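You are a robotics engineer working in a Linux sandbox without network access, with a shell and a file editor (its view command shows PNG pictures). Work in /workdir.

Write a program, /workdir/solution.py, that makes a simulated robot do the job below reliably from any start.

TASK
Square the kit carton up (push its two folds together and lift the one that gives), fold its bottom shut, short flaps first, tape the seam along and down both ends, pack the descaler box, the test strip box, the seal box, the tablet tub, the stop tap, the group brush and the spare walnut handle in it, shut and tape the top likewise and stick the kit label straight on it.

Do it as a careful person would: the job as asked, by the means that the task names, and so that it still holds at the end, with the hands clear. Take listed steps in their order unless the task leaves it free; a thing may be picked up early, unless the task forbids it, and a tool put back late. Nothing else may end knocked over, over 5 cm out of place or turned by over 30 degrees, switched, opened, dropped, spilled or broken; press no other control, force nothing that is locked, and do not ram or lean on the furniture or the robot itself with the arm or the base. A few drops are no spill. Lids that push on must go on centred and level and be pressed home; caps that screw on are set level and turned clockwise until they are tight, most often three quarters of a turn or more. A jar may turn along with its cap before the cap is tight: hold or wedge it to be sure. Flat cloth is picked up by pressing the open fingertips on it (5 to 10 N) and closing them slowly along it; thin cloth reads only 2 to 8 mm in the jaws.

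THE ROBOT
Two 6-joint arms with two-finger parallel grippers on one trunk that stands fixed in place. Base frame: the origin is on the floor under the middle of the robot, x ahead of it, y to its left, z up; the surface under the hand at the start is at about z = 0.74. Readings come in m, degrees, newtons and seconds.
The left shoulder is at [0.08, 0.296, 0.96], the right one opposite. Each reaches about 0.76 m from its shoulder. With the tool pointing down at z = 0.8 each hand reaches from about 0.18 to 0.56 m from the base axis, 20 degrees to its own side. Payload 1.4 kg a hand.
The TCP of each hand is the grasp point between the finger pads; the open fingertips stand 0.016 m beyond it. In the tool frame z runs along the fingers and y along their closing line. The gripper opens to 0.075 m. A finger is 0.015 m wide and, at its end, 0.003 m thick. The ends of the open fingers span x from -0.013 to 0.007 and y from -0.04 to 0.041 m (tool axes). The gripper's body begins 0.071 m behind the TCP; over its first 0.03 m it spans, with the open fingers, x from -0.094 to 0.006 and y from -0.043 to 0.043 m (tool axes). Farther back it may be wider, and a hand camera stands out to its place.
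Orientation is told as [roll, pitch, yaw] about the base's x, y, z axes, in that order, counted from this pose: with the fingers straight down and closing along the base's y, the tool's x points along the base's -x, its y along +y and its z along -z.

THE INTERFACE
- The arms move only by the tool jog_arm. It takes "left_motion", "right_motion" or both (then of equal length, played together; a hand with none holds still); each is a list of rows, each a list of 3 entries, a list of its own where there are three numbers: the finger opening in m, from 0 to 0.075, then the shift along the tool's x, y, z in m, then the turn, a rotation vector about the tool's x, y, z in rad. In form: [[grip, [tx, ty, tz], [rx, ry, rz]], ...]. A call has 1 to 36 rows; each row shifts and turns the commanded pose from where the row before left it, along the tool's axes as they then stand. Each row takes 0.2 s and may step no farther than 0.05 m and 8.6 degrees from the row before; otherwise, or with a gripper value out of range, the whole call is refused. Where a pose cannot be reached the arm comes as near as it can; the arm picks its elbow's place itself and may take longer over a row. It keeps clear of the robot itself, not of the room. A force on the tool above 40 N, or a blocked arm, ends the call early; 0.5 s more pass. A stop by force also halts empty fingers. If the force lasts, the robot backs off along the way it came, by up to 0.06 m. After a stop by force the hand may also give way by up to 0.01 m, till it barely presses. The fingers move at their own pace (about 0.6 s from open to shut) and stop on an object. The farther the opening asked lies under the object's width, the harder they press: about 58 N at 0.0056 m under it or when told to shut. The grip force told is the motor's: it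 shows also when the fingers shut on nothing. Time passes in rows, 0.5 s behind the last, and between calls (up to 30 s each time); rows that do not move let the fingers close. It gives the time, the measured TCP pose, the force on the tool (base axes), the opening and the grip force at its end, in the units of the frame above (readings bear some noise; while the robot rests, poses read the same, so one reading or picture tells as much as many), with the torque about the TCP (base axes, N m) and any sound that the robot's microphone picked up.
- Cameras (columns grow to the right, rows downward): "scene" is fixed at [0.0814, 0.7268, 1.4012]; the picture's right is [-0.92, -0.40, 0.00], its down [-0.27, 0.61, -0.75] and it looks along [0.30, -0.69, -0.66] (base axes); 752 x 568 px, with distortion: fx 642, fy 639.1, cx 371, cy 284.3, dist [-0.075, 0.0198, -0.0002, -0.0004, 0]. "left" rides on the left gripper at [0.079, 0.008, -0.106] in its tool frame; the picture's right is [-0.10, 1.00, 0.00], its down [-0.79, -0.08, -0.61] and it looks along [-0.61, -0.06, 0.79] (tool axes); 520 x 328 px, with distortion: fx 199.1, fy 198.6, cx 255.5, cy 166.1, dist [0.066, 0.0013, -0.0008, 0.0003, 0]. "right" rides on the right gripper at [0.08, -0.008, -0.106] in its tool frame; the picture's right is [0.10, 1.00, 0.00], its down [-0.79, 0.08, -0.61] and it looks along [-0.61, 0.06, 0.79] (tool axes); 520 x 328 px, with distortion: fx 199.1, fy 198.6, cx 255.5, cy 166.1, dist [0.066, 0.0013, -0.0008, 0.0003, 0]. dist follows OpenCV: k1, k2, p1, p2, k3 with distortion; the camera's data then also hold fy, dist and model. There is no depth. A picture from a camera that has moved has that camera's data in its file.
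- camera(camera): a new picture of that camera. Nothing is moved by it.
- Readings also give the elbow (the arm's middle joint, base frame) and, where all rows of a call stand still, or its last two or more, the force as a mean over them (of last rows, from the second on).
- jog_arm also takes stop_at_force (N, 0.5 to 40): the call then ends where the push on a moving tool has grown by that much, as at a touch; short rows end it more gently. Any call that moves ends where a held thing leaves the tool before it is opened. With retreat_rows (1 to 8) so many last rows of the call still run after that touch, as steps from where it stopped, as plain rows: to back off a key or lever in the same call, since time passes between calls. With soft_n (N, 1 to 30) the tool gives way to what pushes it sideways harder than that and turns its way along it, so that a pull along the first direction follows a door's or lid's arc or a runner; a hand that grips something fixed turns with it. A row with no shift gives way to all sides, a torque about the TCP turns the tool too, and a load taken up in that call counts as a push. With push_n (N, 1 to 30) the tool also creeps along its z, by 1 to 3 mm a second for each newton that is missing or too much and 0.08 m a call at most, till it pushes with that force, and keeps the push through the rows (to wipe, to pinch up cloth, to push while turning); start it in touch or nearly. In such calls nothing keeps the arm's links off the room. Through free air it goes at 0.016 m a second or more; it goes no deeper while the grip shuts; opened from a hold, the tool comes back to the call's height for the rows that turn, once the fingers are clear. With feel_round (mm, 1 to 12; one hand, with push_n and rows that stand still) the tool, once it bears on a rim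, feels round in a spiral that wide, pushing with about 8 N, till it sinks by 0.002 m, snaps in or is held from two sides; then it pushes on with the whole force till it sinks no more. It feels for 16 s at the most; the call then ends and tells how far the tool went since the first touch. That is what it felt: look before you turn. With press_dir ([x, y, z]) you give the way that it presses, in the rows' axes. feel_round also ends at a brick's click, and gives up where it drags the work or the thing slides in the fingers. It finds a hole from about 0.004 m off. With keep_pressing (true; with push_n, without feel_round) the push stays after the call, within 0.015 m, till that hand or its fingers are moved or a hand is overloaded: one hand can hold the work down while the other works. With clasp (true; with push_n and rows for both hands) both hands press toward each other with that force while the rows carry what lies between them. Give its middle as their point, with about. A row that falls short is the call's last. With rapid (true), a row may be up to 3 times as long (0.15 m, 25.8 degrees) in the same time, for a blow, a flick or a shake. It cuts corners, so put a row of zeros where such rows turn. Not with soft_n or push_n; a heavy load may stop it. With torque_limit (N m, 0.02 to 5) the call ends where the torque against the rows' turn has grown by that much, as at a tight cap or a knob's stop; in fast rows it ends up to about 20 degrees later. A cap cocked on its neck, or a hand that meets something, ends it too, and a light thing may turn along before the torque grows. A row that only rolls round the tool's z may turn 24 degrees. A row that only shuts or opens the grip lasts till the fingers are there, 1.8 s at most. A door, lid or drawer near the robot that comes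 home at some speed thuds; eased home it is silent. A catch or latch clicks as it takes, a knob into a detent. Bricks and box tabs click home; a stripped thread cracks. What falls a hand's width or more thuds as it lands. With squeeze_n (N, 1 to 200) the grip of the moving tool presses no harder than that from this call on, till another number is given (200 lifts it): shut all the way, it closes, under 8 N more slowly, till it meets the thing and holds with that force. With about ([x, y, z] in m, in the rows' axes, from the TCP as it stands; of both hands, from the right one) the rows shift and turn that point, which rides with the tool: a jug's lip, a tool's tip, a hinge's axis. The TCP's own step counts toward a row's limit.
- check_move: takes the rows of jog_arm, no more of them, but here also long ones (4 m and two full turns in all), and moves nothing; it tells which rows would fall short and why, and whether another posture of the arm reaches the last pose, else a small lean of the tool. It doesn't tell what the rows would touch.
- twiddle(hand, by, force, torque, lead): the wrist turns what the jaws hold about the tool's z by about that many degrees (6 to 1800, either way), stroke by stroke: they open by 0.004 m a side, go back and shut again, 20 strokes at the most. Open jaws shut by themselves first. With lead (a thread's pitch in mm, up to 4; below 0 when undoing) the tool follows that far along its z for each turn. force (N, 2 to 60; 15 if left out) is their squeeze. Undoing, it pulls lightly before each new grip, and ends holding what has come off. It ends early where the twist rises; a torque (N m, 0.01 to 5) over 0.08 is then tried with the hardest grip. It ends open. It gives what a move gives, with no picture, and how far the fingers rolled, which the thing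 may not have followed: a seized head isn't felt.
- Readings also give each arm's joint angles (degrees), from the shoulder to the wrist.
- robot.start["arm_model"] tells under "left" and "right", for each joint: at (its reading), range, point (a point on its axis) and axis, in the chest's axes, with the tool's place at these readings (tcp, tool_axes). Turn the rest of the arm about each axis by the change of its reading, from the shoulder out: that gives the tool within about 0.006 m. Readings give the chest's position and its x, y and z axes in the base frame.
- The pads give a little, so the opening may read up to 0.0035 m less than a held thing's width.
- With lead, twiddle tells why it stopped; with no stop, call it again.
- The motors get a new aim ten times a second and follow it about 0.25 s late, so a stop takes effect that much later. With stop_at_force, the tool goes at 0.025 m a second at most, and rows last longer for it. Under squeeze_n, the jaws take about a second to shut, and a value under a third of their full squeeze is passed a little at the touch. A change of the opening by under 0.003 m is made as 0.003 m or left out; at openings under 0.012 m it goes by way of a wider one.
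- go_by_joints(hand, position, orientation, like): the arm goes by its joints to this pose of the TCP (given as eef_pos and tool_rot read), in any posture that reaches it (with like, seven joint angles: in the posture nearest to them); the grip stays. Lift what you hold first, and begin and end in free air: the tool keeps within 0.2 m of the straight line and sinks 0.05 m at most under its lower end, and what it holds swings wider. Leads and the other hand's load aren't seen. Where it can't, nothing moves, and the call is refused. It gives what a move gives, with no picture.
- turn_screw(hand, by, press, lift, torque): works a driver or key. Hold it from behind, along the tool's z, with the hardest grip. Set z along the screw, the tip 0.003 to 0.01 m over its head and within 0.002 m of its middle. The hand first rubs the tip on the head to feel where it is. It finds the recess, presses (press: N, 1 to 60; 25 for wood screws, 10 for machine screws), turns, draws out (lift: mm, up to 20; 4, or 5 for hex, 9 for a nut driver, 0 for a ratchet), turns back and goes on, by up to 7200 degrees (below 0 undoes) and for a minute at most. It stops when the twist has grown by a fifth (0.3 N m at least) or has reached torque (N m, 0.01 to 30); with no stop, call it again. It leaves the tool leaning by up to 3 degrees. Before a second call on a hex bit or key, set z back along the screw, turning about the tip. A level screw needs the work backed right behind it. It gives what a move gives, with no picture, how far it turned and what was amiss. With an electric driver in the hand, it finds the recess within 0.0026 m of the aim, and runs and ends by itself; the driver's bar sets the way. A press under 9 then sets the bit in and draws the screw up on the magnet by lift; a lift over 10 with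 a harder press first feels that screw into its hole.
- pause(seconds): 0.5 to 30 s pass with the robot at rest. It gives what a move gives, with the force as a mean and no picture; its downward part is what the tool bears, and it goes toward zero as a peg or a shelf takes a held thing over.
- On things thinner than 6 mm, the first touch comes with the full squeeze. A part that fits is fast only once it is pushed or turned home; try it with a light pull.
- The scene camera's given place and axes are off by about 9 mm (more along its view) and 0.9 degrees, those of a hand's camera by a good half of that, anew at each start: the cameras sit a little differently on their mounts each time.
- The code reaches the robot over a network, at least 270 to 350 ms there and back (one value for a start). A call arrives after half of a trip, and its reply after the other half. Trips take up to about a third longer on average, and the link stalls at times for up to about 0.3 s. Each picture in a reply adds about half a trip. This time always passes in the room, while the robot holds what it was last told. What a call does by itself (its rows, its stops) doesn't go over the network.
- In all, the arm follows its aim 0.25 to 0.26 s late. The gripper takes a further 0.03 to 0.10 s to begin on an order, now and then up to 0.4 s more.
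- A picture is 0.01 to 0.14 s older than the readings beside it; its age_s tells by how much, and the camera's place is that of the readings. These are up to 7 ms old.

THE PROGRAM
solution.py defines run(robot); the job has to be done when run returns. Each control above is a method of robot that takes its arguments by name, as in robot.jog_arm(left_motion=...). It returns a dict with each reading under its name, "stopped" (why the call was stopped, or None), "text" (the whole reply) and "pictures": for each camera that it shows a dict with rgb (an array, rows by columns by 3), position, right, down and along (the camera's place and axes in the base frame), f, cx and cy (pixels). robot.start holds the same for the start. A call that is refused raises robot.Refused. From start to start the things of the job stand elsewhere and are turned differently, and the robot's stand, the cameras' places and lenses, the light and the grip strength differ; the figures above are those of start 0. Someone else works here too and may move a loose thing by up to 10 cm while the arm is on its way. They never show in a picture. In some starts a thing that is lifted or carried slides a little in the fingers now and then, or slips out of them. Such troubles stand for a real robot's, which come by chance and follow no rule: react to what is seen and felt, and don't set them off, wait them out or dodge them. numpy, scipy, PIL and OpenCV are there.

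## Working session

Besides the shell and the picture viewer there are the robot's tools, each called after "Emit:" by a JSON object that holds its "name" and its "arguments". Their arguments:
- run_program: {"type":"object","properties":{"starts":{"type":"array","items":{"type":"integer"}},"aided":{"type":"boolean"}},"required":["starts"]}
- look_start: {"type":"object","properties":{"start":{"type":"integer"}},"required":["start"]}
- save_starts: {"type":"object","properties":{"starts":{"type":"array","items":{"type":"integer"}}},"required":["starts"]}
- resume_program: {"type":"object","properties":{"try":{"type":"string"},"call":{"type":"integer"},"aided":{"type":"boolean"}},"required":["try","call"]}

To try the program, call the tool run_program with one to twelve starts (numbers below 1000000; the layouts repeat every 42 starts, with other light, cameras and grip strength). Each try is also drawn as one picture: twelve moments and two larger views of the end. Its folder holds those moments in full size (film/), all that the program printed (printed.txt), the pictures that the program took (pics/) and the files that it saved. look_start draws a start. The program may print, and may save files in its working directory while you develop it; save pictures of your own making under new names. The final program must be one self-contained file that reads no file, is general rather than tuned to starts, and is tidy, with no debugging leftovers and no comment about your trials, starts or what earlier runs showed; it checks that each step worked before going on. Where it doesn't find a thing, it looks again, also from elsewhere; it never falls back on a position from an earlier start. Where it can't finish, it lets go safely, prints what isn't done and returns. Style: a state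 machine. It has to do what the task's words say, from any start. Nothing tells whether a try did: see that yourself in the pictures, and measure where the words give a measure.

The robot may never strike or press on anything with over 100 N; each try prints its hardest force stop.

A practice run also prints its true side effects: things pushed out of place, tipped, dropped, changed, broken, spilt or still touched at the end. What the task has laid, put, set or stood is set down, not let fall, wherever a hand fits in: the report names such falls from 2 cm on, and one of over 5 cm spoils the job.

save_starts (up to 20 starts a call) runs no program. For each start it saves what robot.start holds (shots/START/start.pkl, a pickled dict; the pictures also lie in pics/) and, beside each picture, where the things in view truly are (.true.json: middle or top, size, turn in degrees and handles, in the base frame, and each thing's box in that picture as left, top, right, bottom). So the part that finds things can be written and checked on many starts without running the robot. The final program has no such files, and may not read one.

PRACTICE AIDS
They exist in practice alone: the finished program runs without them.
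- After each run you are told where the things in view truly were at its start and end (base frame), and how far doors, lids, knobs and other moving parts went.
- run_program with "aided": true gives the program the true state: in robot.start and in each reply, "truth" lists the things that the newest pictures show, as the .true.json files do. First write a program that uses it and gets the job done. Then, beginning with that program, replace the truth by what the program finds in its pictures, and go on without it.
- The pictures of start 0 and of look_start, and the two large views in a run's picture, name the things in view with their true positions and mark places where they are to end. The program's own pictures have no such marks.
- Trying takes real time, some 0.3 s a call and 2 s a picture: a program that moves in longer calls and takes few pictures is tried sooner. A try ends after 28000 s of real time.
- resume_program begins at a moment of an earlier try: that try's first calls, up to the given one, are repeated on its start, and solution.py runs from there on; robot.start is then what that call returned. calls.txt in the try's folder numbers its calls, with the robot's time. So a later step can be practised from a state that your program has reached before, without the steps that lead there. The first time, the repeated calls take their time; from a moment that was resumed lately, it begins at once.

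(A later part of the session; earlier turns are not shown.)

Emit:
{"name": "run_program", "arguments": {"starts": [0,1,2,3,6,8,9,16], "aided": true}}

```text
start 0: the program ran to its end; ended at 945 s after 532 calls; force stops 0; side effects: wk carton front bottom is still touched; wk carton left bottom is still touched; wk carton right bottom is still touched; picture: runs/081_start0/film.png
truly, at the start (base frame, m): kit carton middle [0.352, -0.067, 0.742], turned -66.0 degrees; descaler box middle [0.262, 0.214, 0.757], turned -39.0 degrees; kit carton inside top [0.312, -0.085, 0.828], turned -66.0 degrees; test strip box middle [0.357, 0.268, 0.751], turned -107.0 degrees; seal box middle [0.423, 0.145, 0.753], turned 42.0 degrees; tablet tub middle [0.425, 0.407, 0.759], turned -164.0 degrees; stop tap middle [0.521, 0.198, 0.758], turned -175.0 degrees; group brush middle [0.493, 0.308, 0.755], turned 4.0 degrees; spare walnut handle middle [0.554, 0.057, 0.754], turned 116.0 degrees; kit label middle [0.622, -0.262, 0.815], turned -102.0 degrees; kit carton front bottom flap middle [0.267, -0.105, 0.742], turned to 0.0 degrees (shut 90.0, open 0.0); kit carton left bottom flap middle [0.256, -0.071, 0.749], turned to 0.0 degrees (shut 90.0, open 0.0); kit carton left wall middle [0.338, -0.034, 0.749], turned to 2.0 degrees (shut 90.0, open 0.0); kit carton back bottom flap middle [0.336, -0.26, 0.752], turned to 0.0 degrees (shut 90.0, open 0.0); kit carton back wall middle [0.421, -0.222, 0.752], turned to 178.0 degrees (shut 90.0, open 0.0); kit carton left top flap middle [0.42, 0.002, 0.749], turned to 0.0 degrees (shut 90.0, open 0.0)
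truly, at the end (base frame, m): kit carton middle [0.249, 0.167, 1.029], turned -155.0 degrees; descaler box middle [0.337, 0.442, 0.757], turned 0.0 degrees; test strip box middle [0.232, 0.393, 0.751], turned 90.0 degrees; seal box middle [0.246, 0.306, 0.753], turned -90.0 degrees; tablet tub middle [0.232, 0.485, 0.76], turned 16.0 degrees; stop tap middle [0.456, 0.486, 0.758], turned 90.0 degrees; group brush middle [0.35, 0.501, 0.755], turned 0.0 degrees; spare walnut handle middle [0.518, 0.455, 0.754], turned -89.0 degrees; kit label middle [0.622, -0.262, 0.815], turned -102.0 degrees; kit carton front bottom flap middle [0.243, 0.209, 1.113], turned to 7.0 degrees (shut 90.0, open 0.0); kit carton right bottom flap middle [0.203, 0.098, 1.143], turned to 60.7 degrees (shut 90.0, open 0.0); kit carton left bottom flap middle [0.351, 0.16, 1.105], turned to 81.2 degrees (shut 90.0, open 0.0); kit carton back wall middle [0.32, 0.033, 1.114], turned to 91.4 degrees (shut 90.0, open 0.0); kit carton right wall middle [0.175, 0.049, 1.09], turned to 88.6 degrees (shut 90.0, open 0.0); kit carton back bottom flap middle [0.312, 0.081, 1.194], turned to 2.3 degrees (shut 90.0, open 0.0); kit carton left wall middle [0.394, 0.15, 1.053], turned to 88.6 degrees (shut 90.0, open 0.0)
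truly, parts that move: kit carton front bottom flap turns from 90 (shut) to 0 (open) degrees: 0 at the start, -0.5 to 27.6 on the way, 7 at the end; kit carton left bottom flap turns from 90 (shut) to 0 (open) degrees: 0 at the start, -0.3 to 146.5 on the way, 81.2 at the end; kit carton left wall turns from 90 (shut) to 0 (open) degrees: 2 at the start, 2 to 135 on the way, 88.6 at the end; kit carton back bottom flap turns from 90 (shut) to 0 (open) degrees: 0 at the start, -1.4 to 26.3 on the way, 2.3 at the end; kit carton back wall turns from 90 (shut) to 0 (open) degrees: 178 at the start, 45 to 178 on the way, 91.4 at the end; kit carton left top flap turns from 90 (shut) to 0 (open) degrees: 0 at the start, -1.3 to 3.5 on the way, -1.3 at the end; kit carton back top flap turns from 90 (shut) to 0 (open) degrees: 0 at the start, 0 to 4 on the way, 3.9 at the end; kit carton front top flap turns from 90 (shut) to 0 (open) degrees: 0 at the start, 0 to 8.9 on the way, 5.6 at the end

start 1: the program ran to its end; ended at 1256 s after 704 calls; force stops 0; side effects: none; picture: runs/081_start1/film.png
truly, at the start (base frame, m): kit carton middle [0.437, 0.005, 0.742], turned -101.0 degrees; descaler box middle [0.672, 0.218, 0.757], turned 56.0 degrees; kit carton inside top [0.393, 0.014, 0.828], turned -101.0 degrees; test strip box middle [0.429, 0.417, 0.751], turned -29.0 degrees; seal box middle [0.416, 0.24, 0.753], turned 95.0 degrees; tablet tub middle [0.505, 0.302, 0.759], turned -94.0 degrees; stop tap middle [0.309, 0.422, 0.758], turned 80.0 degrees; group brush middle [0.533, 0.194, 0.755], turned -160.0 degrees; spare walnut handle middle [0.643, -0.068, 0.754], turned -158.0 degrees; kit label middle [0.681, -0.22, 0.815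], turned -67.0 degrees; kit carton back bottom flap middle [0.312, -0.143, 0.752], turned to 0.0 degrees (shut 90.0, open 0.0); kit carton back wall middle [0.404, -0.161, 0.752], turned to 178.0 degrees (shut 90.0, open 0.0); kit carton front bottom flap middle [0.345, 0.023, 0.742], turned to 0.0 degrees (shut 90.0, open 0.0); kit carton left bottom flap middle [0.355, 0.057, 0.749], turned to 0.0 degrees (shut 90.0, open 0.0); kit carton left wall middle [0.444, 0.04, 0.749], turned to 2.0 degrees (shut 90.0, open 0.0); kit carton back top flap middle [0.496, -0.18, 0.752], turned to 0.0 degrees (shut 90.0, open 0.0)
truly, at the end (base frame, m): kit carton middle [0.379, -0.007, 0.876], turned 9.0 degrees; descaler box middle [0.426, 0.506, 0.757], turned 92.0 degrees; test strip box middle [0.258, 0.485, 0.751], turned 91.0 degrees; seal box middle [0.332, 0.455, 0.753], turned -179.0 degrees; tablet tub middle [0.348, 0.545, 0.76], turned 86.0 degrees; stop tap middle [0.266, 0.559, 0.758], turned -180.0 degrees; group brush middle [0.259, 0.346, 0.755], turned -90.0 degrees; spare walnut handle middle [0.5, 0.517, 0.754], turned -90.0 degrees; kit label middle [0.681, -0.22, 0.815], turned -67.0 degrees; kit carton back bottom flap middle [0.357, 0.148, 0.966], turned to 23.6 degrees (shut 90.0, open 0.0); kit carton left bottom flap middle [0.289, 0.067, 0.925], turned to 87.0 degrees (shut 90.0, open 0.0); kit carton back wall middle [0.354, 0.165, 0.876], turned to 90.5 degrees (shut 90.0, open 0.0); kit carton front bottom flap middle [0.375, 0.021, 0.959], turned to 41.3 degrees (shut 90.0, open 0.0); kit carton right bottom flap middle [0.445, 0.091, 0.926], turned to 86.0 degrees (shut 90.0, open 0.0); kit carton left wall middle [0.246, 0.061, 0.876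], turned to 89.5 degrees (shut 90.0, open 0.0); kit carton back top flap middle [0.355, 0.159, 0.783], turned to 6.8 degrees (shut 90.0, open 0.0)
truly, parts that move: kit carton back bottom flap turns from 90 (shut) to 0 (open) degrees: 0 at the start, -0.7 to 51.3 on the way, 23.6 at the end; kit carton back wall turns from 90 (shut) to 0 (open) degrees: 178 at the start, 45 to 178 on the way, 90.5 at the end; kit carton front bottom flap turns from 90 (shut) to 0 (open) degrees: 0 at the start, -0.3 to 90.3 on the way, 41.3 at the end; kit carton left bottom flap turns from 90 (shut) to 0 (open) degrees: 0 at the start, -0.8 to 149 on the way, 87 at the end; kit carton left wall turns from 90 (shut) to 0 (open) degrees: 2 at the start, 2 to 135 on the way, 89.5 at the end; kit carton back top flap turns from 90 (shut) to 0 (open) degrees: 0 at the start, -0.5 to 6.8 on the way, 6.8 at the end; kit carton left top flap turns from 90 (shut) to 0 (open) degrees: 0 at the start, -0.9 to 2.7 on the way, 1.2 at the end; kit carton front top flap turns from 90 (shut) to 0 (open) degrees: 0 at the start, 0 to 7.3 on the way, 7.3 at the end

start 2: the program ran to its end; ended at 764 s after 407 calls; force stops 0; side effects: none; picture: runs/081_start2/film.png
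truly, at the start (base frame, m): kit carton middle [0.34, -0.031, 0.742], turned -90.0 degrees; descaler box middle [0.311, 0.195, 0.757], turned 155.0 degrees; kit carton inside top [0.295, -0.031, 0.828], turned -90.0 degrees; test strip box middle [0.421, 0.201, 0.751], turned 107.0 degrees; seal box middle [0.432, 0.316, 0.753], turned 41.0 degrees; tablet tub middle [0.289, 0.373, 0.759], turned 86.0 degrees; stop tap middle [0.501, 0.217, 0.758], turned -58.0 degrees; group brush middle [0.625, 0.282, 0.755], turned 149.0 degrees; spare walnut handle middle [0.651, 0.053, 0.754], turned 77.0 degrees; kit label middle [0.664, -0.272, 0.815], turned -71.0 degrees; kit carton back wall middle [0.341, -0.201, 0.752], turned to 178.0 degrees (shut 90.0, open 0.0); kit carton back bottom flap middle [0.247, -0.202, 0.752], turned to 0.0 degrees (shut 90.0, open 0.0); kit carton left wall middle [0.34, 0.004, 0.749], turned to 2.0 degrees (shut 90.0, open 0.0); kit carton front bottom flap middle [0.246, -0.032, 0.742], turned to 0.0 degrees (shut 90.0, open 0.0); kit carton back top flap middle [0.435, -0.2, 0.752], turned to 0.0 degrees (shut 90.0, open 0.0); kit carton left bottom flap middle [0.25, 0.003, 0.749], turned to 0.0 degrees (shut 90.0, open 0.0)
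truly, at the end (base frame, m): kit carton middle [0.446, -0.06, 0.876], turned -28.0 degrees; descaler box middle [0.518, 0.471, 0.757], turned -120.0 degrees; kit carton inside top [0.487, 0.016, 0.921], turned -28.0 degrees; test strip box middle [0.444, 0.472, 0.751], turned -121.0 degrees; seal box middle [0.361, 0.503, 0.753], turned 178.0 degrees; tablet tub middle [0.278, 0.5, 0.76], turned -95.0 degrees; stop tap middle [0.261, 0.425, 0.758], turned 90.0 degrees; group brush middle [0.625, 0.282, 0.755], turned 149.0 degrees; spare walnut handle middle [0.556, 0.384, 0.754], turned -151.0 degrees; kit label middle [0.664, -0.272, 0.815], turned -71.0 degrees; kit carton front bottom flap middle [0.45, -0.052, 0.969], turned to 12.3 degrees (shut 90.0, open 0.0); kit carton left bottom flap middle [0.418, 0.054, 0.929], turned to 82.8 degrees (shut 90.0, open 0.0); kit carton left wall middle [0.381, 0.074, 0.876], turned to 89.7 degrees (shut 90.0, open 0.0); kit carton back bottom flap middle [0.526, 0.086, 0.97], turned to 10.4 degrees (shut 90.0, open 0.0); kit carton back wall middle [0.53, 0.092, 0.876], turned to 90.3 degrees (shut 90.0, open 0.0); kit carton left top flap middle [0.38, 0.075, 0.787], turned to -1.2 degrees (shut 90.0, open 0.0)
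truly, parts that move: kit carton back wall turns from 90 (shut) to 0 (open) degrees: 178 at the start, 45 to 178 on the way, 90.3 at the end; kit carton back bottom flap turns from 90 (shut) to 0 (open) degrees: 0 at the start, 0 to 26.1 on the way, 10.4 at the end; kit carton left wall turns from 90 (shut) to 0 (open) degrees: 2 at the start, 2 to 135 on the way, 89.7 at the end; kit carton front bottom flap turns from 90 (shut) to 0 (open) degrees: 0 at the start, -0.9 to 28.6 on the way, 12.3 at the end; kit carton back top flap turns from 90 (shut) to 0 (open) degrees: 0 at the start, 0 to 0 on the way, 0 at the end; kit carton left bottom flap turns from 90 (shut) to 0 (open) degrees: 0 at the start, -0.5 to 146.2 on the way, 82.8 at the end; kit carton left top flap turns from 90 (shut) to 0 (open) degrees: 0 at the start, -1.2 to 3 on the way, -1.2 at the end; kit carton front top flap turns from 90 (shut) to 0 (open) degrees: 0 at the start, 0 to 1.6 on the way, 1.6 at the end

start 3: the program ran to its end; ended at 666 s after 366 calls; force stops 0; side effects: none; picture: runs/081_start3/film.png
truly, at the start (base frame, m): kit carton middle [0.34, -0.158, 0.742], turned -80.0 degrees; descaler box middle [0.374, 0.074, 0.757], turned 102.0 degrees; kit carton inside top [0.296, -0.166, 0.828], turned -80.0 degrees; test strip box middle [0.248, 0.134, 0.751], turned -142.0 degrees; seal box middle [0.554, 0.106, 0.753], turned 170.0 degrees; tablet tub middle [0.377, 0.232, 0.759], turned -21.0 degrees; stop tap middle [0.501, 0.2, 0.758], turned 17.0 degrees; group brush middle [0.582, -0.017, 0.755], turned 146.0 degrees; spare walnut handle middle [0.541, -0.151, 0.754], turned -87.0 degrees; kit label middle [0.566, -0.343, 0.815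], turned -116.0 degrees; kit carton left wall middle [0.334, -0.124, 0.749], turned to 2.0 degrees (shut 90.0, open 0.0); kit carton front bottom flap middle [0.248, -0.174, 0.742], turned to 0.0 degrees (shut 90.0, open 0.0); kit carton left bottom flap middle [0.245, -0.139, 0.749], turned to 0.0 degrees (shut 90.0, open 0.0); kit carton back wall middle [0.369, -0.326, 0.752], turned to 178.0 degrees (shut 90.0, open 0.0); kit carton back bottom flap middle [0.276, -0.341, 0.752], turned to 0.0 degrees (shut 90.0, open 0.0); kit carton front top flap middle [0.433, -0.142, 0.742], turned to 0.0 degrees (shut 90.0, open 0.0)
truly, at the end (base frame, m): kit carton middle [0.34, -0.158, 0.742], turned -80.0 degrees; descaler box middle [0.531, 0.292, 0.757], turned -90.0 degrees; kit carton inside top [0.296, -0.166, 0.828], turned -80.0 degrees; test strip box middle [0.261, 0.246, 0.751], turned 60.0 degrees; seal box middle [0.531, 0.397, 0.753], turned -180.0 degrees; tablet tub middle [0.23, 0.396, 0.76], turned -105.0 degrees; stop tap middle [0.23, 0.318, 0.758], turned -90.0 degrees; group brush middle [0.628, 0.349, 0.755], turned -120.0 degrees; spare walnut handle middle [0.354, 0.318, 0.754], turned 84.0 degrees; kit label middle [0.566, -0.343, 0.815], turned -116.0 degrees; kit carton left bottom flap middle [0.245, -0.139, 0.749], turned to 0.0 degrees (shut 90.0, open 0.0); kit carton back bottom flap middle [0.276, -0.341, 0.752], turned to 0.0 degrees (shut 90.0, open 0.0); kit carton right bottom flap middle [0.286, -0.375, 0.745], turned to -0.0 degrees (shut 90.0, open 0.0); kit carton front bottom flap middle [0.248, -0.174, 0.742], turned to 0.0 degrees (shut 90.0, open 0.0); kit carton left wall middle [0.334, -0.124, 0.749], turned to 2.0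 degrees (shut 90.0, open 0.0); kit carton back wall middle [0.369, -0.326, 0.752], turned to 178.0 degrees (shut 90.0, open 0.0)
truly, parts that move: kit carton left wall turns from 90 (shut) to 0 (open) degrees: 2 at the start, 2 to 2 on the way, 2 at the end; kit carton front bottom flap turns from 90 (shut) to 0 (open) degrees: 0 at the start, 0 to 0 on the way, 0 at the end; kit carton left bottom flap turns from 90 (shut) to 0 (open) degrees: 0 at the start, 0 to 0 on the way, 0 at the end; kit carton back wall turns from 90 (shut) to 0 (open) degrees: 178 at the start, 178 to 178 on the way, 178 at the end; kit carton back bottom flap turns from 90 (shut) to 0 (open) degrees: 0 at the start, 0 to 0 on the way, 0 at the end; kit carton front top flap turns from 90 (shut) to 0 (open) degrees: 0 at the start, 0 to 0 on the way, 0 at the end; kit carton right bottom flap turns from 90 (shut) to 0 (open) degrees: -0 at the start, -0 to -0 on the way, -0 at the end; kit carton back top flap turns from 90 (shut) to 0 (open) degrees: 0 at the start, 0 to 0 on the way, 0 at the end

start 6: the program ran to its end; ended at 344 s after 208 calls; force stops 0; side effects: none; picture: runs/081_start6/film.png
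truly, at the start (base frame, m): kit carton middle [0.465, 0.025, 0.742], turned -90.0 degrees; descaler box middle [0.628, 0.293, 0.757], turned -19.0 degrees; kit carton inside top [0.42, 0.025, 0.828], turned -90.0 degrees; test strip box middle [0.329, 0.345, 0.751], turned -60.0 degrees; seal box middle [0.475, 0.264, 0.753], turned 76.0 degrees; tablet tub middle [0.507, 0.365, 0.759], turned 149.0 degrees; stop tap middle [0.431, 0.173, 0.758], turned -6.0 degrees; group brush middle [0.683, 0.19, 0.755], turned 168.0 degrees; spare walnut handle middle [0.71, -0.046, 0.754], turned -17.0 degrees; kit label middle [0.695, -0.2, 0.815], turned -90.0 degrees; blue tape gun middle [0.493, -0.396, 0.769], turned 2.0 degrees; kit carton right bottom flap middle [0.375, -0.18, 0.745], turned to -0.0 degrees (shut 90.0, open 0.0); kit carton back bottom flap middle [0.371, -0.145, 0.752], turned to 0.0 degrees (shut 90.0, open 0.0); kit carton right wall middle [0.465, -0.18, 0.745], turned to 2.0 degrees (shut 90.0, open 0.0); kit carton back wall middle [0.465, -0.145, 0.752], turned to 178.0 degrees (shut 90.0, open 0.0)
truly, at the end (base frame, m): kit carton middle [0.465, 0.025, 0.742], turned -90.0 degrees; descaler box middle [0.628, 0.293, 0.757], turned -19.0 degrees; kit carton inside top [0.42, 0.025, 0.828], turned -90.0 degrees; test strip box middle [0.399, 0.514, 0.751], turned 60.0 degrees; seal box middle [0.324, 0.438, 0.753], turned -90.0 degrees; stop tap middle [0.49, 0.451, 0.758], turned 60.0 degrees; group brush middle [0.448, 0.488, 0.755], turned -121.0 degrees; spare walnut handle middle [0.71, -0.046, 0.754], turned -17.0 degrees; kit label middle [0.695, -0.2, 0.815], turned -90.0 degrees; kit carton left bottom flap middle [0.375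, 0.06, 0.749], turned to 0.0 degrees (shut 90.0, open 0.0); kit carton back bottom flap middle [0.371, -0.145, 0.752], turned to 0.0 degrees (shut 90.0, open 0.0); kit carton front bottom flap middle [0.371, 0.025, 0.742], turned to 0.0 degrees (shut 90.0, open 0.0); kit carton left wall middle [0.465, 0.06, 0.749], turned to 2.0 degrees (shut 90.0, open 0.0); kit carton back wall middle [0.465, -0.145, 0.752], turned to 178.0 degrees (shut 90.0, open 0.0); kit carton left top flap middle [0.555, 0.06, 0.749], turned to 0.0 degrees (shut 90.0, open 0.0); kit carton back top flap middle [0.559, -0.145, 0.752], turned to 0.0 degrees (shut 90.0, open 0.0)
truly, parts that move: kit carton right bottom flap turns from 90 (shut) to 0 (open) degrees: -0 at the start, -0 to -0 on the way, -0 at the end; kit carton back bottom flap turns from 90 (shut) to 0 (open) degrees: 0 at the start, 0 to 0 on the way, 0 at the end; kit carton right wall turns from 90 (shut) to 0 (open) degrees: 2 at the start, 2 to 2 on the way, 2 at the end; kit carton back wall turns from 90 (shut) to 0 (open) degrees: 178 at the start, 178 to 178 on the way, 178 at the end; kit carton left bottom flap turns from 90 (shut) to 0 (open) degrees: 0 at the start, 0 to 0 on the way, 0 at the end; kit carton front bottom flap turns from 90 (shut) to 0 (open) degrees: 0 at the start, 0 to 0 on the way, 0 at the end; kit carton left wall turns from 90 (shut) to 0 (open) degrees: 2 at the start, 2 to 2 on the way, 2 at the end; kit carton left top flap turns from 90 (shut) to 0 (open) degrees: 0 at the start, 0 to 0 on the way, 0 at the end

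start 8: the program ran to its end; ended at 484 s after 283 calls; force stops 0; side effects: none; picture: runs/081_start8/film.png
truly, at the start (base frame, m): kit carton middle [0.315, -0.025, 0.742], turned -90.0 degrees; descaler box middle [0.42, 0.331, 0.757], turned 96.0 degrees; kit carton inside top [0.27, -0.025, 0.828], turned -90.0 degrees; test strip box middle [0.301, 0.371, 0.751], turned -146.0 degrees; seal box middle [0.517, 0.226, 0.753], turned 14.0 degrees; tablet tub middle [0.382, 0.206, 0.759], turned 27.0 degrees; stop tap middle [0.282, 0.157, 0.758], turned -71.0 degrees; group brush middle [0.527, 0.124, 0.755], turned 45.0 degrees; spare walnut handle middle [0.519, -0.081, 0.754], turned 25.0 degrees; kit label middle [0.545, -0.25, 0.815], turned -90.0 degrees; kit carton front bottom flap middle [0.221, -0.025, 0.742], turned to 0.0 degrees (shut 90.0, open 0.0); kit carton left bottom flap middle [0.225, 0.01, 0.749], turned to 0.0 degrees (shut 90.0, open 0.0); kit carton left wall middle [0.315, 0.01, 0.749], turned to 2.0 degrees (shut 90.0, open 0.0); kit carton back bottom flap middle [0.221, -0.195, 0.752], turned to 0.0 degrees (shut 90.0, open 0.0); kit carton back wall middle [0.315, -0.195, 0.752], turned to 178.0 degrees (shut 90.0, open 0.0); kit carton left top flap middle [0.405, 0.01, 0.749], turned to 0.0 degrees (shut 90.0, open 0.0)
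truly, at the end (base frame, m): kit carton middle [0.315, -0.025, 0.742], turned -90.0 degrees; descaler box middle [0.32, 0.5, 0.757], turned -180.0 degrees; kit carton inside top [0.27, -0.025, 0.828], turned -90.0 degrees; seal box middle [0.247, 0.426, 0.753], turned -60.0 degrees; tablet tub middle [0.426, 0.497, 0.76], turned -150.0 degrees; stop tap middle [0.232, 0.333, 0.758], turned 60.0 degrees; group brush middle [0.247, 0.256, 0.755], turned -120.0 degrees; spare walnut handle middle [0.502, 0.463, 0.754], turned 91.0 degrees; kit label middle [0.545, -0.25, 0.815], turned -90.0 degrees; kit carton back bottom flap middle [0.221, -0.195, 0.752], turned to 0.0 degrees (shut 90.0, open 0.0); kit carton left bottom flap middle [0.225, 0.01, 0.749], turned to 0.0 degrees (shut 90.0, open 0.0); kit carton back wall middle [0.315, -0.195, 0.752], turned to 178.0 degrees (shut 90.0, open 0.0); kit carton front bottom flap middle [0.221, -0.025, 0.742], turned to 0.0 degrees (shut 90.0, open 0.0); kit carton left wall middle [0.315, 0.01, 0.749], turned to 2.0 degrees (shut 90.0, open 0.0); kit carton back top flap middle [0.409, -0.195, 0.752], turned to 0.0 degrees (shut 90.0, open 0.0); kit carton left top flap middle [0.405, 0.01, 0.749], turned to 0.0 degrees (shut 90.0, open 0.0)
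truly, parts that move: kit carton front bottom flap turns from 90 (shut) to 0 (open) degrees: 0 at the start, 0 to 0 on the way, 0 at the end; kit carton left bottom flap turns from 90 (shut) to 0 (open) degrees: 0 at the start, 0 to 0 on the way, 0 at the end; kit carton left wall turns from 90 (shut) to 0 (open) degrees: 2 at the start, 2 to 2 on the way, 2 at the end; kit carton back bottom flap turns from 90 (shut) to 0 (open) degrees: 0 at the start, 0 to 0 on the way, 0 at the end; kit carton back wall turns from 90 (shut) to 0 (open) degrees: 178 at the start, 178 to 178 on the way, 178 at the end; kit carton left top flap turns from 90 (shut) to 0 (open) degrees: 0 at the start, 0 to 0 on the way, 0 at the end; kit carton back top flap turns from 90 (shut) to 0 (open) degrees: 0 at the start, 0 to 0 on the way, 0 at the end; kit carton front top flap turns from 90 (shut) to 0 (open) degrees: 0 at the start, 0 to 0 on the way, 0 at the end

start 9: the program ran to its end; ended at 836 s after 479 calls; force stops 0; side effects: none; picture: runs/081_start9/film.png
truly, at the start (base frame, m): kit carton middle [0.377, -0.065, 0.742], turned -89.0 degrees; descaler box middle [0.437, 0.163, 0.757], turned -176.0 degrees; kit carton inside top [0.332, -0.066, 0.828], turned -89.0 degrees; test strip box middle [0.352, 0.25, 0.751], turned -157.0 degrees; seal box middle [0.473, 0.254, 0.753], turned -70.0 degrees; tablet tub middle [0.406, 0.364, 0.759], turned -167.0 degrees; stop tap middle [0.557, 0.199, 0.758], turned -36.0 degrees; group brush middle [0.618, -0.066, 0.755], turned 88.0 degrees; spare walnut handle middle [0.57, 0.066, 0.754], turned -29.0 degrees; kit label middle [0.67, -0.294, 0.815], turned -120.0 degrees; kit carton left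 bottom flap middle [0.286, -0.032, 0.749], turned to 0.0 degrees (shut 90.0, open 0.0); kit carton front bottom flap middle [0.283, -0.067, 0.742], turned to 0.0 degrees (shut 90.0, open 0.0); kit carton left wall middle [0.376, -0.03, 0.749], turned to 2.0 degrees (shut 90.0, open 0.0); kit carton back bottom flap middle [0.287, -0.237, 0.752], turned to 0.0 degrees (shut 90.0, open 0.0); kit carton back wall middle [0.381, -0.235, 0.752], turned to 178.0 degrees (shut 90.0, open 0.0); kit carton left top flap middle [0.466, -0.028, 0.749], turned to 0.0 degrees (shut 90.0, open 0.0)
truly, at the end (base frame, m): kit carton middle [0.286, -0.013, 0.876], turned -13.0 degrees; descaler box middle [0.535, 0.425, 0.757], turned 90.0 degrees; group brush middle [0.629, 0.357, 0.755], turned 119.0 degrees; spare walnut handle middle [0.532, 0.29, 0.754], turned -89.0 degrees; kit label middle [0.67, -0.294, 0.815], turned -120.0 degrees; kit carton back bottom flap middle [0.322, 0.135, 0.965], turned to 28.6 degrees (shut 90.0, open 0.0); kit carton left bottom flap middle [0.229, 0.088, 0.925], turned to 87.8 degrees (shut 90.0, open 0.0); kit carton back wall middle [0.327, 0.155, 0.876], turned to 90.9 degrees (shut 90.0, open 0.0); kit carton front bottom flap middle [0.293, 0.017, 0.957], turned to 46.6 degrees (shut 90.0, open 0.0); kit carton right bottom flap middle [0.383, 0.054, 0.926], turned to 86.4 degrees (shut 90.0, open 0.0); kit carton left wall middle [0.187, 0.098, 0.876], turned to 89.1 degrees (shut 90.0, open 0.0); kit carton right wall middle [0.425, 0.044, 0.876], turned to 89.1 degrees (shut 90.0, open 0.0); kit carton back top flap middle [0.326, 0.151, 0.783], turned to 6.5 degrees (shut 90.0, open 0.0); kit carton left top flap middle [0.188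, 0.098, 0.786], turned to 1.3 degrees (shut 90.0, open 0.0); kit carton front top flap middle [0.287, -0.009, 0.783], turned to 5.5 degrees (shut 90.0, open 0.0); kit carton right top flap middle [0.426, 0.043, 0.786], turned to -1.4 degrees (shut 90.0, open 0.0)
truly, parts that move: kit carton left bottom flap turns from 90 (shut) to 0 (open) degrees: 0 at the start, -0.1 to 150.3 on the way, 87.8 at the end; kit carton front bottom flap turns from 90 (shut) to 0 (open) degrees: 0 at the start, -0.5 to 90.3 on the way, 46.6 at the end; kit carton left wall turns from 90 (shut) to 0 (open) degrees: 2 at the start, 2 to 135 on the way, 89.1 at the end; kit carton back bottom flap turns from 90 (shut) to 0 (open) degrees: 0 at the start, 0 to 55.5 on the way, 28.6 at the end; kit carton back wall turns from 90 (shut) to 0 (open) degrees: 178 at the start, 45 to 178 on the way, 90.9 at the end; kit carton left top flap turns from 90 (shut) to 0 (open) degrees: 0 at the start, 0 to 3.7 on the way, 1.3 at the end; kit carton right bottom flap turns from 90 (shut) to 0 (open) degrees: -0 at the start, -0 to 145.4 on the way, 86.4 at the end; kit carton right wall turns from 90 (shut) to 0 (open) degrees: 2 at the start, 2 to 135 on the way, 89.1 at the end

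start 16: the program ran to its end; ended at 512 s after 406 calls; force stops 0; side effects: none; picture: runs/081_start16/film.png
truly, at the start (base frame, m): kit carton middle [0.32, -0.033, 0.742], turned -81.0 degrees; descaler box middle [0.196, 0.182, 0.757], turned -59.0 degrees; kit carton inside top [0.276, -0.04, 0.828], turned -81.0 degrees; test strip box middle [0.4, 0.315, 0.751], turned -125.0 degrees; seal box middle [0.437, 0.196, 0.753], turned 153.0 degrees; tablet tub middle [0.522, 0.134, 0.759], turned -180.0 degrees; stop tap middle [0.305, 0.17, 0.758], turned 11.0 degrees; group brush middle [0.286, 0.337, 0.755], turned 151.0 degrees; spare walnut handle middle [0.532, -0.053, 0.754], turned -130.0 degrees; kit label middle [0.531, -0.234, 0.815], turned -91.0 degrees; kit carton left bottom flap middle [0.226, -0.013, 0.749], turned to 0.0 degrees (shut 90.0, open 0.0); kit carton front bottom flap middle [0.228, -0.048, 0.742], turned to 0.0 degrees (shut 90.0, open 0.0); kit carton left wall middle [0.315, 0.002, 0.749], turned to 2.0 degrees (shut 90.0, open 0.0); kit carton left top flap middle [0.403, 0.016, 0.749], turned to 0.0 degrees (shut 90.0, open 0.0); kit carton back bottom flap middle [0.255, -0.216, 0.752], turned to 0.0 degrees (shut 90.0, open 0.0); kit carton back wall middle [0.348, -0.201, 0.752], turned to 178.0 degrees (shut 90.0, open 0.0)
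truly, at the end (base frame, m): kit carton middle [0.32, -0.033, 0.742], turned -81.0 degrees; descaler box middle [0.196, 0.182, 0.757], turned -59.0 degrees; kit carton inside top [0.276, -0.04, 0.828], turned -81.0 degrees; test strip box middle [0.4, 0.315, 0.751], turned -125.0 degrees; seal box middle [0.437, 0.196, 0.753], turned 153.0 degrees; tablet tub middle [0.522, 0.134, 0.759], turned -180.0 degrees; stop tap middle [0.305, 0.17, 0.758], turned 11.0 degrees; group brush middle [0.286, 0.337, 0.755], turned 151.0 degrees; spare walnut handle middle [0.532, -0.053, 0.754], turned -130.0 degrees; kit label middle [0.531, -0.234, 0.815], turned -91.0 degrees; blue tape gun middle [0.322, -0.388, 0.769], turned -3.0 degrees; kit carton back bottom flap middle [0.255, -0.216, 0.752], turned to 0.0 degrees (shut 90.0, open 0.0); kit carton back wall middle [0.348, -0.201, 0.752], turned to 178.0 degrees (shut 90.0, open 0.0); kit carton right top flap middle [0.442, -0.221, 0.745], turned to -0.0 degrees (shut 90.0, open 0.0); kit carton back top flap middle [0.44, -0.185, 0.752], turned to 0.0 degrees (shut 90.0, open 0.0); label feeder middle [0.557, -0.234, 0.777], turned -91.0 degrees
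truly, parts that move: kit carton left bottom flap turns from 90 (shut) to 0 (open) degrees: 0 at the start, 0 to 0 on the way, 0 at the end; kit carton front bottom flap turns from 90 (shut) to 0 (open) degrees: 0 at the start, 0 to 0 on the way, 0 at the end; kit carton left wall turns from 90 (shut) to 0 (open) degrees: 2 at the start, 2 to 2 on the way, 2 at the end; kit carton left top flap turns from 90 (shut) to 0 (open) degrees: 0 at the start, 0 to 0 on the way, 0 at the end; kit carton back bottom flap turns from 90 (shut) to 0 (open) degrees: 0 at the start, 0 to 0 on the way, 0 at the end; kit carton back wall turns from 90 (shut) to 0 (open) degrees: 178 at the start, 178 to 178 on the way, 178 at the end; kit carton right bottom flap turns from 90 (shut) to 0 (open) degrees: -0 at the start, -0 to -0 on the way, -0 at the end; kit carton right top flap turns from 90 (shut) to 0 (open) degrees: -0 at the start, -0 to -0 on the way, -0 at the end
```

```bash
cd /workdir; cat > lg.sh <<'E'
#!/bin/bash
# lg.sh RUN START [from call] [to call]: log without routine lines
awk -v a=${3:-0} -v b=${4:-99999} '{n=($1=="=="?$2:$1)} n+0>0{cur=n+0} cur>=a && cur<=b' /workdir/runs/$1_start$2/log.txt | grep -vE "${X:-conf .* True|took True| set \[|pin -?0}" | cut -c1-${W:-150}
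E
chmod +x lg.sh; for s in 3 6 8 16; do echo "--- $s"; ./lg.sh 081 $s | head -24; done
```

```text
--- 3
== 0 0s survey
edges (array([ 0.18 , -0.855]), array([0.86 , 0.435])) bench [  0.44   0.08 -90.  ] [  0.336  -0.16  -79.86    2.   ] f0 err [-4 -2  0] max 4 ['0,2,0'
== 101 147s clear
219 spot nut handle True q0.61 -8,-10,-4
219 took False r z[-0.3  0.  -1. ] tw0 gap75
222 conf nut handle False q0.72 -8,-10,-4
226 spot nut handle True q0.59 -7,-2,-1
239 spot nut handle True q0.59 -5,-4,0
239 took False r z[ 0.5  0.  -0.9] tw33 gap75
Trouble in clear: no way to move the spare walnut handle
== 338 590s recover
!! ['left hand out of reach, approached as far as the arm can: row 12 (row 12: the arm would meet the other arm; short by 0.015 m and 3.0 degrees)']
!! ['right hand out of reach, approached as far as the arm can: row 2 (row 2: the arm would meet the other arm; short by 0.013 m and 7.0 degrees)']
!! ['right hand out of reach, approached as far as the arm can: row 1 (row 1: the arm would meet the other arm; short by 0.047 m and 6.0 degrees)']
!! ['right hand out of reach, approached as far as the arm can: row 1 (row 1: the arm would meet the other arm; short by 0.048 m and 6.0 degrees)']
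348 SEE q0.95 n3 [  0.334  -0.158 -79.86    1.   ] f0 err [-6  1 -2] max 6 th=2 
== 348 613s clear
Trouble in clear: no way to move the spare walnut handle
== 348 613s recover
!! reach 349 left 4 6 -50.0 [ 0.411 -0.013  1.048] None
!! ['left hand out of reach, approached as far as the arm can: row 15 (row 15: the arm would meet the other arm; short by 0.017 m and 2.0 degrees)']
358 SEE q0.94 n3 [  0.343  -0.157 -81.75    1.   ] f0 err [ 1  1 -2] max 5 th=2 
== 358 650s clear
Trouble in clear: no way to move the spare walnut handle
--- 6
== 0 0s survey
edges (array([ 0.28 , -0.695]), array([0.96 , 0.595])) bench [  0.44   0.   -90.  ] [  0.465   0.027 -90.      2.   ] f0 err [0 2 0] max 2 ['2,2,0', '
== 101 149s clear
Trouble in clear: no way to move the spare walnut handle
== 184 317s recover
192 SEE q0.93 n3 [  0.464   0.028 -90.      1.   ] f0 err [-1  3 -2] max 4 C[0.465, 0.025, 0.742] y-90 t0 th=2 
== 192 328s clear
Trouble in clear: no way to move the spare walnut handle
== 192 328s recover
200 SEE q0.93 n3 [  0.464   0.028 -90.      1.   ] f0 err [-1  3 -2] max 4 C[0.465, 0.025, 0.742] y-90 t0 th=2 
== 200 335s clear
Trouble in clear: no way to move the spare walnut handle
== 200 335s recover
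208 SEE q0.93 n3 [  0.464   0.028 -90.      1.   ] f0 err [-1  3 -2] max 4 C[0.465, 0.025, 0.742] y-90 t0 th=2 
== 208 343s clear
Trouble in clear: no way to move the spare walnut handle
to do ['square the carton', 'fold and tape the bottom', 'pack the items', 'tape the top', 'stick the label straight on', 'put the tape gun back']
--- 8
== 0 0s survey
edges (array([ 0.13, -0.75]), array([0.81, 0.54])) bench [  0.42   0.12 -90.  ] [  0.311  -0.025 -90.36    2.   ] f0 err [-5  0  0] max 5 ['-1,3,0', '
== 101 156s clear
172 spot tablet tub True q0.79 -4,0,-0
172 took False l z[ 0.  0. -1.] tw0 gap74
== 229 414s place_flat
241 SEE q0.66 n6 [  0.311  -0.025 -90.36    2.   ] f0 err [-4  0  0] max 5 C[0.315, -0.025, 0.742] y-90 t0 th=2 
Trouble in place_flat: the carton does not look as it should
== 241 432s recover
255 SEE q0.68 n6 [  0.311  -0.025 -90.36    2.   ] f0 err [-4  0  0] max 5 C[0.315, -0.025, 0.742] y-90 t0 th=2 
Trouble in recover: the carton does not look as it should
== 255 449s recover
269 SEE q0.68 n6 [  0.311  -0.025 -90.36    2.   ] f0 err [-4  0  0] max 5 C[0.315, -0.025, 0.742] y-90 t0 th=2 
Trouble in recover: the carton does not look as it should
== 269 466s recover
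283 SEE q0.68 n6 [  0.311  -0.025 -90.36    2.   ] f0 err [-4  0  0] max 5 C[0.315, -0.025, 0.742] y-90 t0 th=2 
Trouble in recover: the carton does not look as it should
to do ['square the carton', 'fold and tape the bottom', 'pack the items', 'tape the top', 'stick the label straight on', 'put the tape gun back']
--- 16
== 0 0s survey
edges (array([ 0.145, -0.755]), array([0.825, 0.535])) bench [  0.42   0.14 -90.  ] [  0.316  -0.034 -80.25    2.   ] f0 err [-3  0  0] max 3 ['0,0,0'
== 101 146s clear
116 spot tape gun True q0.68 -3,1,1
116 took False r z[-0.2  0.  -1. ] tw0 gap75
130 spot tape gun True q0.69 -3,1,0
130 took False r z[-0.2  0.  -1. ] tw0 gap75
142 spot tape gun True q0.68 -3,1,1
142 took False r z[-0.2  0.  -1. ] tw0 gap75
154 spot tape gun True q0.68 -2,1,1
154 took False r z[-0.2  0.  -1. ] tw0 gap75
166 spot tape gun True q0.68 -2,1,-0
166 took False r z[-0.2  0.  -1. ] tw0 gap75
Trouble in clear: the tape gun could not be picked up
== 166 230s recover
174 SEE q0.87 n3 [  0.317  -0.035 -80.25    1.   ] f0 err [-3 -2 -2] max 5 C[0.32, -0.033, 0.742] y-81 t0 th=2 
== 174 240s clear
189 spot tape gun True q0.68 -3,1,1
189 took False r z[-0.2  0.  -1. ] tw0 gap75
204 spot tape gun True q0.68 -3,1,0
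204 took False r z[-0.2  0.  -1. ] tw0 gap75
218 spot tape gun True q0.68 -3,1,0
218 took False r z[-0.2  0.  -1. ] tw0 gap75
232 spot tape gun True q0.69 -2,1,0
```

```bash
cd /workdir && for s in 0 1 2 9; do echo "--- $s"; W=135 ./lg.sh 081 $s 102 | head -${N:-36}; done
```

```text
--- 0
!! reach 205 left 1 2 -50.0 [0.555 0.052 0.805] None
!! reach 206 left 0 4 -5.8 [0.556 0.051 0.794] [ 27.  78.  18.  68.  80. -37.]
!! reach 207 left 0 1 -5.5 [0.558 0.047 0.76 ] [ 27.  82.  19.  64.  80. -37.]
!! reach 208 left 2 5 -50.0 [0.558 0.047 0.766] None
!! reach 209 left 0 3 -50.0 [0.557 0.049 0.783] None
== 215 372s place_flat
221 SEE q0.91 n3 [  0.348  -0.065 -65.25    1.   ] f0 err [-4  2 -2] max 5 C[0.352, -0.067, 0.742] y-66 t0 th=2 
229 401s slide  C[0.407, -0.019, 0.742] y-89 t0 th=2 
== 229 401s place_flat
235 SEE q0.90 n3 [  0.401  -0.015 -87.36    1.   ] f0 err [-5  4 -2] max 8 C[0.407, -0.019, 0.742] y-89 t0 th=2 
242 422s slide  C[0.431, -0.008, 0.742] y-99 t0 th=2 
== 242 422s place_flat
248 SEE q0.90 n3 [  0.426  -0.004 -97.5     1.   ] f0 err [-4  4 -2] max 7 C[0.431, -0.008, 0.742] y-99 t0 th=2 
== 248 429s loosen
!! ["left hand out of reach, approached as far as the arm can: row 10 (row 10: the arm would meet the robot's body; short by 0.004 m an
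276 478s break_open  C[0.44, -0.005, 0.742] y-101 t0 th=14 
282 SEE q0.92 n3 [   0.438    0.001 -100.14    10.72 ] f0 err [ 1  5 -5] max 11 C[0.44, -0.005, 0.742] y-101 t0 th=14 
== 282 484s square
294 519s push_square  C[0.432, 0.006, 0.742] y-100 t0 th=129 
300 SEE q0.95 n3 [  0.428   0.011 -98.25   83.72 ] f0 err [-4  3  0] max 9 C[0.432, 0.006, 0.742] y-100 t0 th=85 
== 300 527s stand_up
308 554s roll  C[0.236, 0.015, 0.876] y-90 t90 th=80 
314 SEE q0.95 n3 [  0.318   0.006 -89.97   76.94 ] f0 err [-3  7  1] max 11 C[0.236, 0.015, 0.876] y-90 t90 th=80 
== 314 568s fold_short_flaps
323 589s steer  C[0.29, 0.01, 0.876] y-69 t90 th=89 
329 SEE q0.93 n3 [  0.368   0.046 -69.61   84.   ] f0 err [-5  9  1] max 15 C[0.29, 0.01, 0.876] y-69 t90 th=89 
337 620s fold_short  C[0.266, 0.011, 0.876] y-70 t90 th=88 lb=83 rb=81 
343 SEE q0.91 n3 [  0.352   0.039 -68.11   84.   ] f0 err [2 1 1] max 5 C[0.266, 0.011, 0.876] y-70 t90 th=88 lb=83 
== 343 628s fold_long_flaps
357 653s bend_long  C[0.29, -0.031, 0.876] y-49 t90 th=90 bb=11 lb=83 rb=81 
363 SEE q0.92 n3 [  0.354   0.03  -49.61   90.   ] f0 err [-2  5  1] max 5 C[0.29, -0.031, 0.876] y-49 t90 th=90 bb=11 lb=83 rb=81 
!! reach 378 left 2 3 -50.0 [ 0.452 -0.034  1.047] None
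379 690s bend_long  C[0.436, -0.082, 0.876] y-34 t90 th=89 bb=11 fb=13 lb=84 rb=83 
385 SEE q0.89 n3 [  0.484  -0.005 -31.25   90.   ] f29 err [-3  4  1] max 12 C[0.436, -0.082, 0.876] y-34 t90 th=89 bb=11 fb=13 lb=84 
!! reach 385 left 7 8 -50.0 [0.53  0.085 1.055] None
392 716s press_long  C[0.503, -0.094, 0.876] y-1 t90 th=90 bb=12 fb=13 lb=83 rb=81 
--- 1
118 conf stop tap False q0.00 -42,-90,1
122 spot stop tap True q0.70 -4,1,3
122 took False l z[ 0.3  0.  -1. ] tw0 gap75
190 spot scaler box True q0.82 -6,4,1
190 took False l z[ 0.8 -0.  -0.6] tw-14 gap75
== 253 437s place_flat
259 SEE q0.93 n3 [   0.436    0.005 -101.64     1.   ] f0 err [-1  0 -2] max 4 C[0.437, 0.005, 0.742] y-101 t0 th=2 
265 460s slide  C[0.44, -0.001, 0.742] y-90 t0 th=2 
== 265 460s place_flat
271 SEE q0.93 n3 [  0.44   -0.001 -90.36    1.   ] f0 err [ 0  0 -2] max 3 C[0.44, -0.001, 0.742] y-90 t0 th=2 
== 271 468s loosen
297 511s break_open  C[0.455, 0.024, 0.742] y-94 t0 th=2 
== 297 511s place_flat
303 SEE q0.93 n3 [  0.454   0.025 -94.47    1.   ] f0 err [-1  1 -2] max 3 C[0.455, 0.024, 0.742] y-94 t0 th=2 
311 535s slide  C[0.448, 0.003, 0.742] y-91 t0 th=2 
== 311 535s place_flat
317 SEE q0.93 n3 [  0.448   0.003 -90.75    1.   ] f0 err [ 0  0 -2] max 3 C[0.448, 0.003, 0.742] y-91 t0 th=2 
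== 317 542s loosen
349 596s break_open  C[0.468, 0.037, 0.742] y-98 t0 th=2 
== 349 596s place_flat
355 SEE q0.93 n3 [  0.468   0.037 -97.5     1.   ] f0 err [ 0  0 -2] max 3 C[0.468, 0.037, 0.742] y-98 t0 th=2 
363 620s slide  C[0.453, 0.009, 0.742] y-91 t0 th=2 
== 363 620s place_flat
369 SEE q0.93 n3 [  0.452   0.009 -91.5     1.   ] f0 err [-1  0 -2] max 3 C[0.453, 0.009, 0.742] y-91 t0 th=2 
== 369 627s loosen
402 683s break_open  C[0.473, 0.036, 0.742] y-93 t0 th=2 
== 402 683s place_flat
408 SEE q0.93 n3 [  0.472   0.036 -93.      1.   ] f0 err [-1  0 -2] max 3 C[0.473, 0.036, 0.742] y-93 t0 th=2 
417 708s slide  C[0.458, 0.006, 0.742] y-92 t0 th=2 
== 417 708s place_flat
423 SEE q0.94 n3 [  0.458   0.007 -91.89    1.   ] f0 err [ 0  1 -2] max 3 C[0.458, 0.006, 0.742] y-92 t0 th=2 
431 734s slide  C[0.456, 0.001, 0.742] y-93 t0 th=2 
== 431 734s place_flat
437 SEE q0.93 n3 [  0.455   0.002 -93.      1.   ] f0 err [-1  1 -2] max 3 C[0.456, 0.001, 0.742] y-93 t0 th=2 
446 761s slide  C[0.454, 0.001, 0.742] y-92 t0 th=2 
== 446 761s place_flat
--- 2
192 conf nut handle False q0.45 -6,1,0
196 spot nut handle True q0.58 -4,1,1
== 210 367s place_flat
216 SEE q0.90 n3 [  0.335  -0.034 -88.89    1.   ] f0 err [-4 -3 -2] max 7 C[0.34, -0.031, 0.742] y-90 t0 th=2 
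225 396s slide  C[0.429, -0.004, 0.742] y-96 t0 th=2 
== 225 396s place_flat
231 SEE q0.94 n3 [  0.429  -0.005 -96.36    1.   ] f0 err [ 0 -1 -2] max 3 C[0.429, -0.004, 0.742] y-96 t0 th=2 
== 231 403s loosen
251 440s break_open  C[0.437, -0.004, 0.742] y-99 t0 th=14 
257 SEE q0.93 n3 [  0.437  -0.002 -98.22   12.22 ] f0 err [ 1  1 -3] max 6 C[0.437, -0.004, 0.742] y-99 t0 th=14 
== 257 447s square
269 482s push_square  C[0.436, 0.004, 0.742] y-99 t0 th=129 
275 SEE q0.93 n3 [  0.436   0.003 -99.72   86.78 ] f0 err [0 2 0] max 5 C[0.436, 0.004, 0.742] y-99 t0 th=85 
== 275 488s stand_up
!! reach 279 right 7 8 -4.4 [ 0.374 -0.13   0.832] [  0.  54. 147. -92.  24. 104.]
283 516s roll  C[0.236, 0.01, 0.876] y-89 t90 th=84 
289 SEE q0.95 n3 [  0.317   0.009 -87.     78.56 ] f0 err [-5  8  1] max 12 C[0.236, 0.01, 0.876] y-89 t90 th=84 
== 289 530s fold_short_flaps
299 551s steer  C[0.308, 0.006, 0.876] y-66 t90 th=90 
305 SEE q0.94 n3 [  0.387   0.041 -64.25   88.5  ] f0 err [-1 -1  1] max 5 C[0.308, 0.006, 0.876] y-66 t90 th=90 
!! reach 306 right 7 8 -50.0 [ 0.435 -0.065  1.06 ] None
!! reach 307 right 0 4 -4.9 [ 0.435 -0.065  1.046] [27. 44. 26. 93. 75.  4.]
312 582s fold_short  C[0.291, -0.001, 0.876] y-65 t90 th=88 lb=84 rb=77 
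318 SEE q0.92 n3 [  0.372   0.03  -64.25   88.5  ] f0 err [ 0 -4  1] max 5 C[0.291, -0.001, 0.876] y-65 t90 th=88 lb=84 rb=77 
== 318 588s fold_long_flaps
332 614s bend_long  C[0.308, -0.062, 0.876] y-42 t90 th=90 bb=10 lb=84 rb=77 
338 SEE q0.91 n3 [  0.365   0.005 -43.47   90.   ] f0 err [-2  3  1] max 5 C[0.308, -0.062, 0.876] y-42 t90 th=90 bb=10 lb=84 rb=77 
!! reach 352 left 2 3 -50.0 [ 0.452 -0.034  1.047] None
353 652s bend_long  C[0.442, -0.063, 0.876] y-40 t90 th=89 bb=8 fb=13 lb=84 rb=80 
359 SEE q0.91 n3 [  0.496   0.005 -39.14   90.   ] f29 err [-3  2  1] max 5 C[0.442, -0.063, 0.876] y-40 t90 th=89 bb=8 fb=13 lb=84 
!! reach 359 left 8 9 -50.0 [0.553 0.088 1.055] None
!! reach 362 left 0 2 -50.0 [0.549 0.082 1.03 ] None
!! reach 363 left 0 18 -50.0 [0.532 0.061 1.003] None
!! reach 366 left 1 3 -50.0 [0.529 0.087 1.017] None
367 679s press_long  C[0.446, -0.06, 0.876] y-28 t90 th=90 bb=10 fb=12 lb=83 rb=78 
373 SEE q0.91 n3 [  0.487   0.018 -29.03   90.   ] f10 err [-1  2  1] max 3 C[0.446, -0.06, 0.876] y-28 t90 th=90 bb=10 fb=12 lb=83 rb=
--- 9
142 spot seal box True q0.73 -4,0,-2
142 took False l z[ 0.  0. -1.] tw0 gap72
156 spot seal box True q0.69 -5,-2,-4
156 took False l z[-0.7  0.  -0.7] tw12 gap75
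== 255 407s place_flat
261 SEE q0.93 n3 [  0.371  -0.07  -88.11    1.   ] f0 err [-5 -5 -2] max 8 C[0.377, -0.065, 0.742] y-89 t0 th=2 
268 432s slide  C[0.449, -0.005, 0.742] y-89 t0 th=2 
== 268 432s place_flat
274 SEE q0.93 n3 [  0.448  -0.01  -89.61    1.   ] f0 err [-2 -6 -2] max 7 th=2 
== 274 439s loosen
294 476s break_open  th=15 
300 SEE q0.95 n3 [  0.454  -0.001 -89.61   10.72 ] f0 err [ 0  0 -6] max 11 C[0.455, -0.002, 0.742] y-90 t0 th=15 
== 300 482s square
312 516s push_square  C[0.451, 0.0, 0.742] y-90 t0 th=85 
318 SEE q0.94 n3 [  0.449  -0.002 -89.61   83.   ] f0 err [-2 -4  0] max 7 C[0.451, 0.0, 0.742] y-90 t0 th=84 
== 318 523s stand_up
325 550s roll  C[0.275, 0.018, 0.876] y-90 t90 th=78 
331 SEE q0.94 n3 [  0.357   0.001 -89.55   79.4  ] f0 err [-4 -1  1] max 4 C[0.275, 0.018, 0.876] y-90 t90 th=78 
== 331 564s fold_short_flaps
341 585s steer  C[0.281, -0.041, 0.876] y-75 t90 th=90 
347 SEE q0.93 n3 [  0.364  -0.019 -75.     90.   ] f0 err [-1  0  1] max 2 C[0.281, -0.041, 0.876] y-75 t90 th=90 
354 614s fold_short  C[0.261, -0.046, 0.876] y-75 t90 th=88 lb=87 rb=83 
360 SEE q0.92 n3 [  0.345  -0.027 -73.5    90.   ] f0 err [0 0 1] max 6 C[0.261, -0.046, 0.876] y-75 t90 th=88 ft=6 lb=87 rb=83 
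== 360 621s fold_long_flaps
373 645s bend_long  C[0.293, -0.057, 0.876] y-51 t90 th=89 bb=24 lb=86 rb=85 
379 SEE q0.94 n3 [  0.36   -0.002 -50.39   90.   ] f0 err [-1  1  1] max 2 C[0.293, -0.057, 0.876] y-51 t90 th=89 bb=24 lb=86 rb=85 
!! reach 393 left 2 3 -50.0 [ 0.452 -0.034  1.047] None
394 679s bend_long  C[0.417, -0.091, 0.876] y-36 t90 th=89 bb=17 fb=22 ft=6 lb=86 rb=84 
400 SEE q0.92 n3 [  0.47   -0.019 -35.75   90.   ] f29 err [2 1 1] max 3 C[0.417, -0.091, 0.876] y-36 t90 th=89 bb=17 fb=22 lb=86 rb=84
!! reach 400 left 7 8 -50.0 [0.522 0.067 1.055] None
!! reach 402 left 0 2 -8.2 [0.518 0.061 1.03 ] [16. 56. 16. 83. 56. 27.]
407 704s press_long  C[0.419, -0.118, 0.876] y-25 t90 th=89 bb=29 fb=50 lb=88 rb=87 
413 SEE q0.95 n3 [  0.457  -0.035 -23.78   90.   ] f50 err [1 5 1] max 7 C[0.419, -0.118, 0.876] y-25 t90 th=89 bb=29 fb=50 ft=6 lb=88 
== 413 711s take_gun
417 conf tape gun False q0.76 1,1,1
421 spot tape gun True q0.53 3,-2,-3
```

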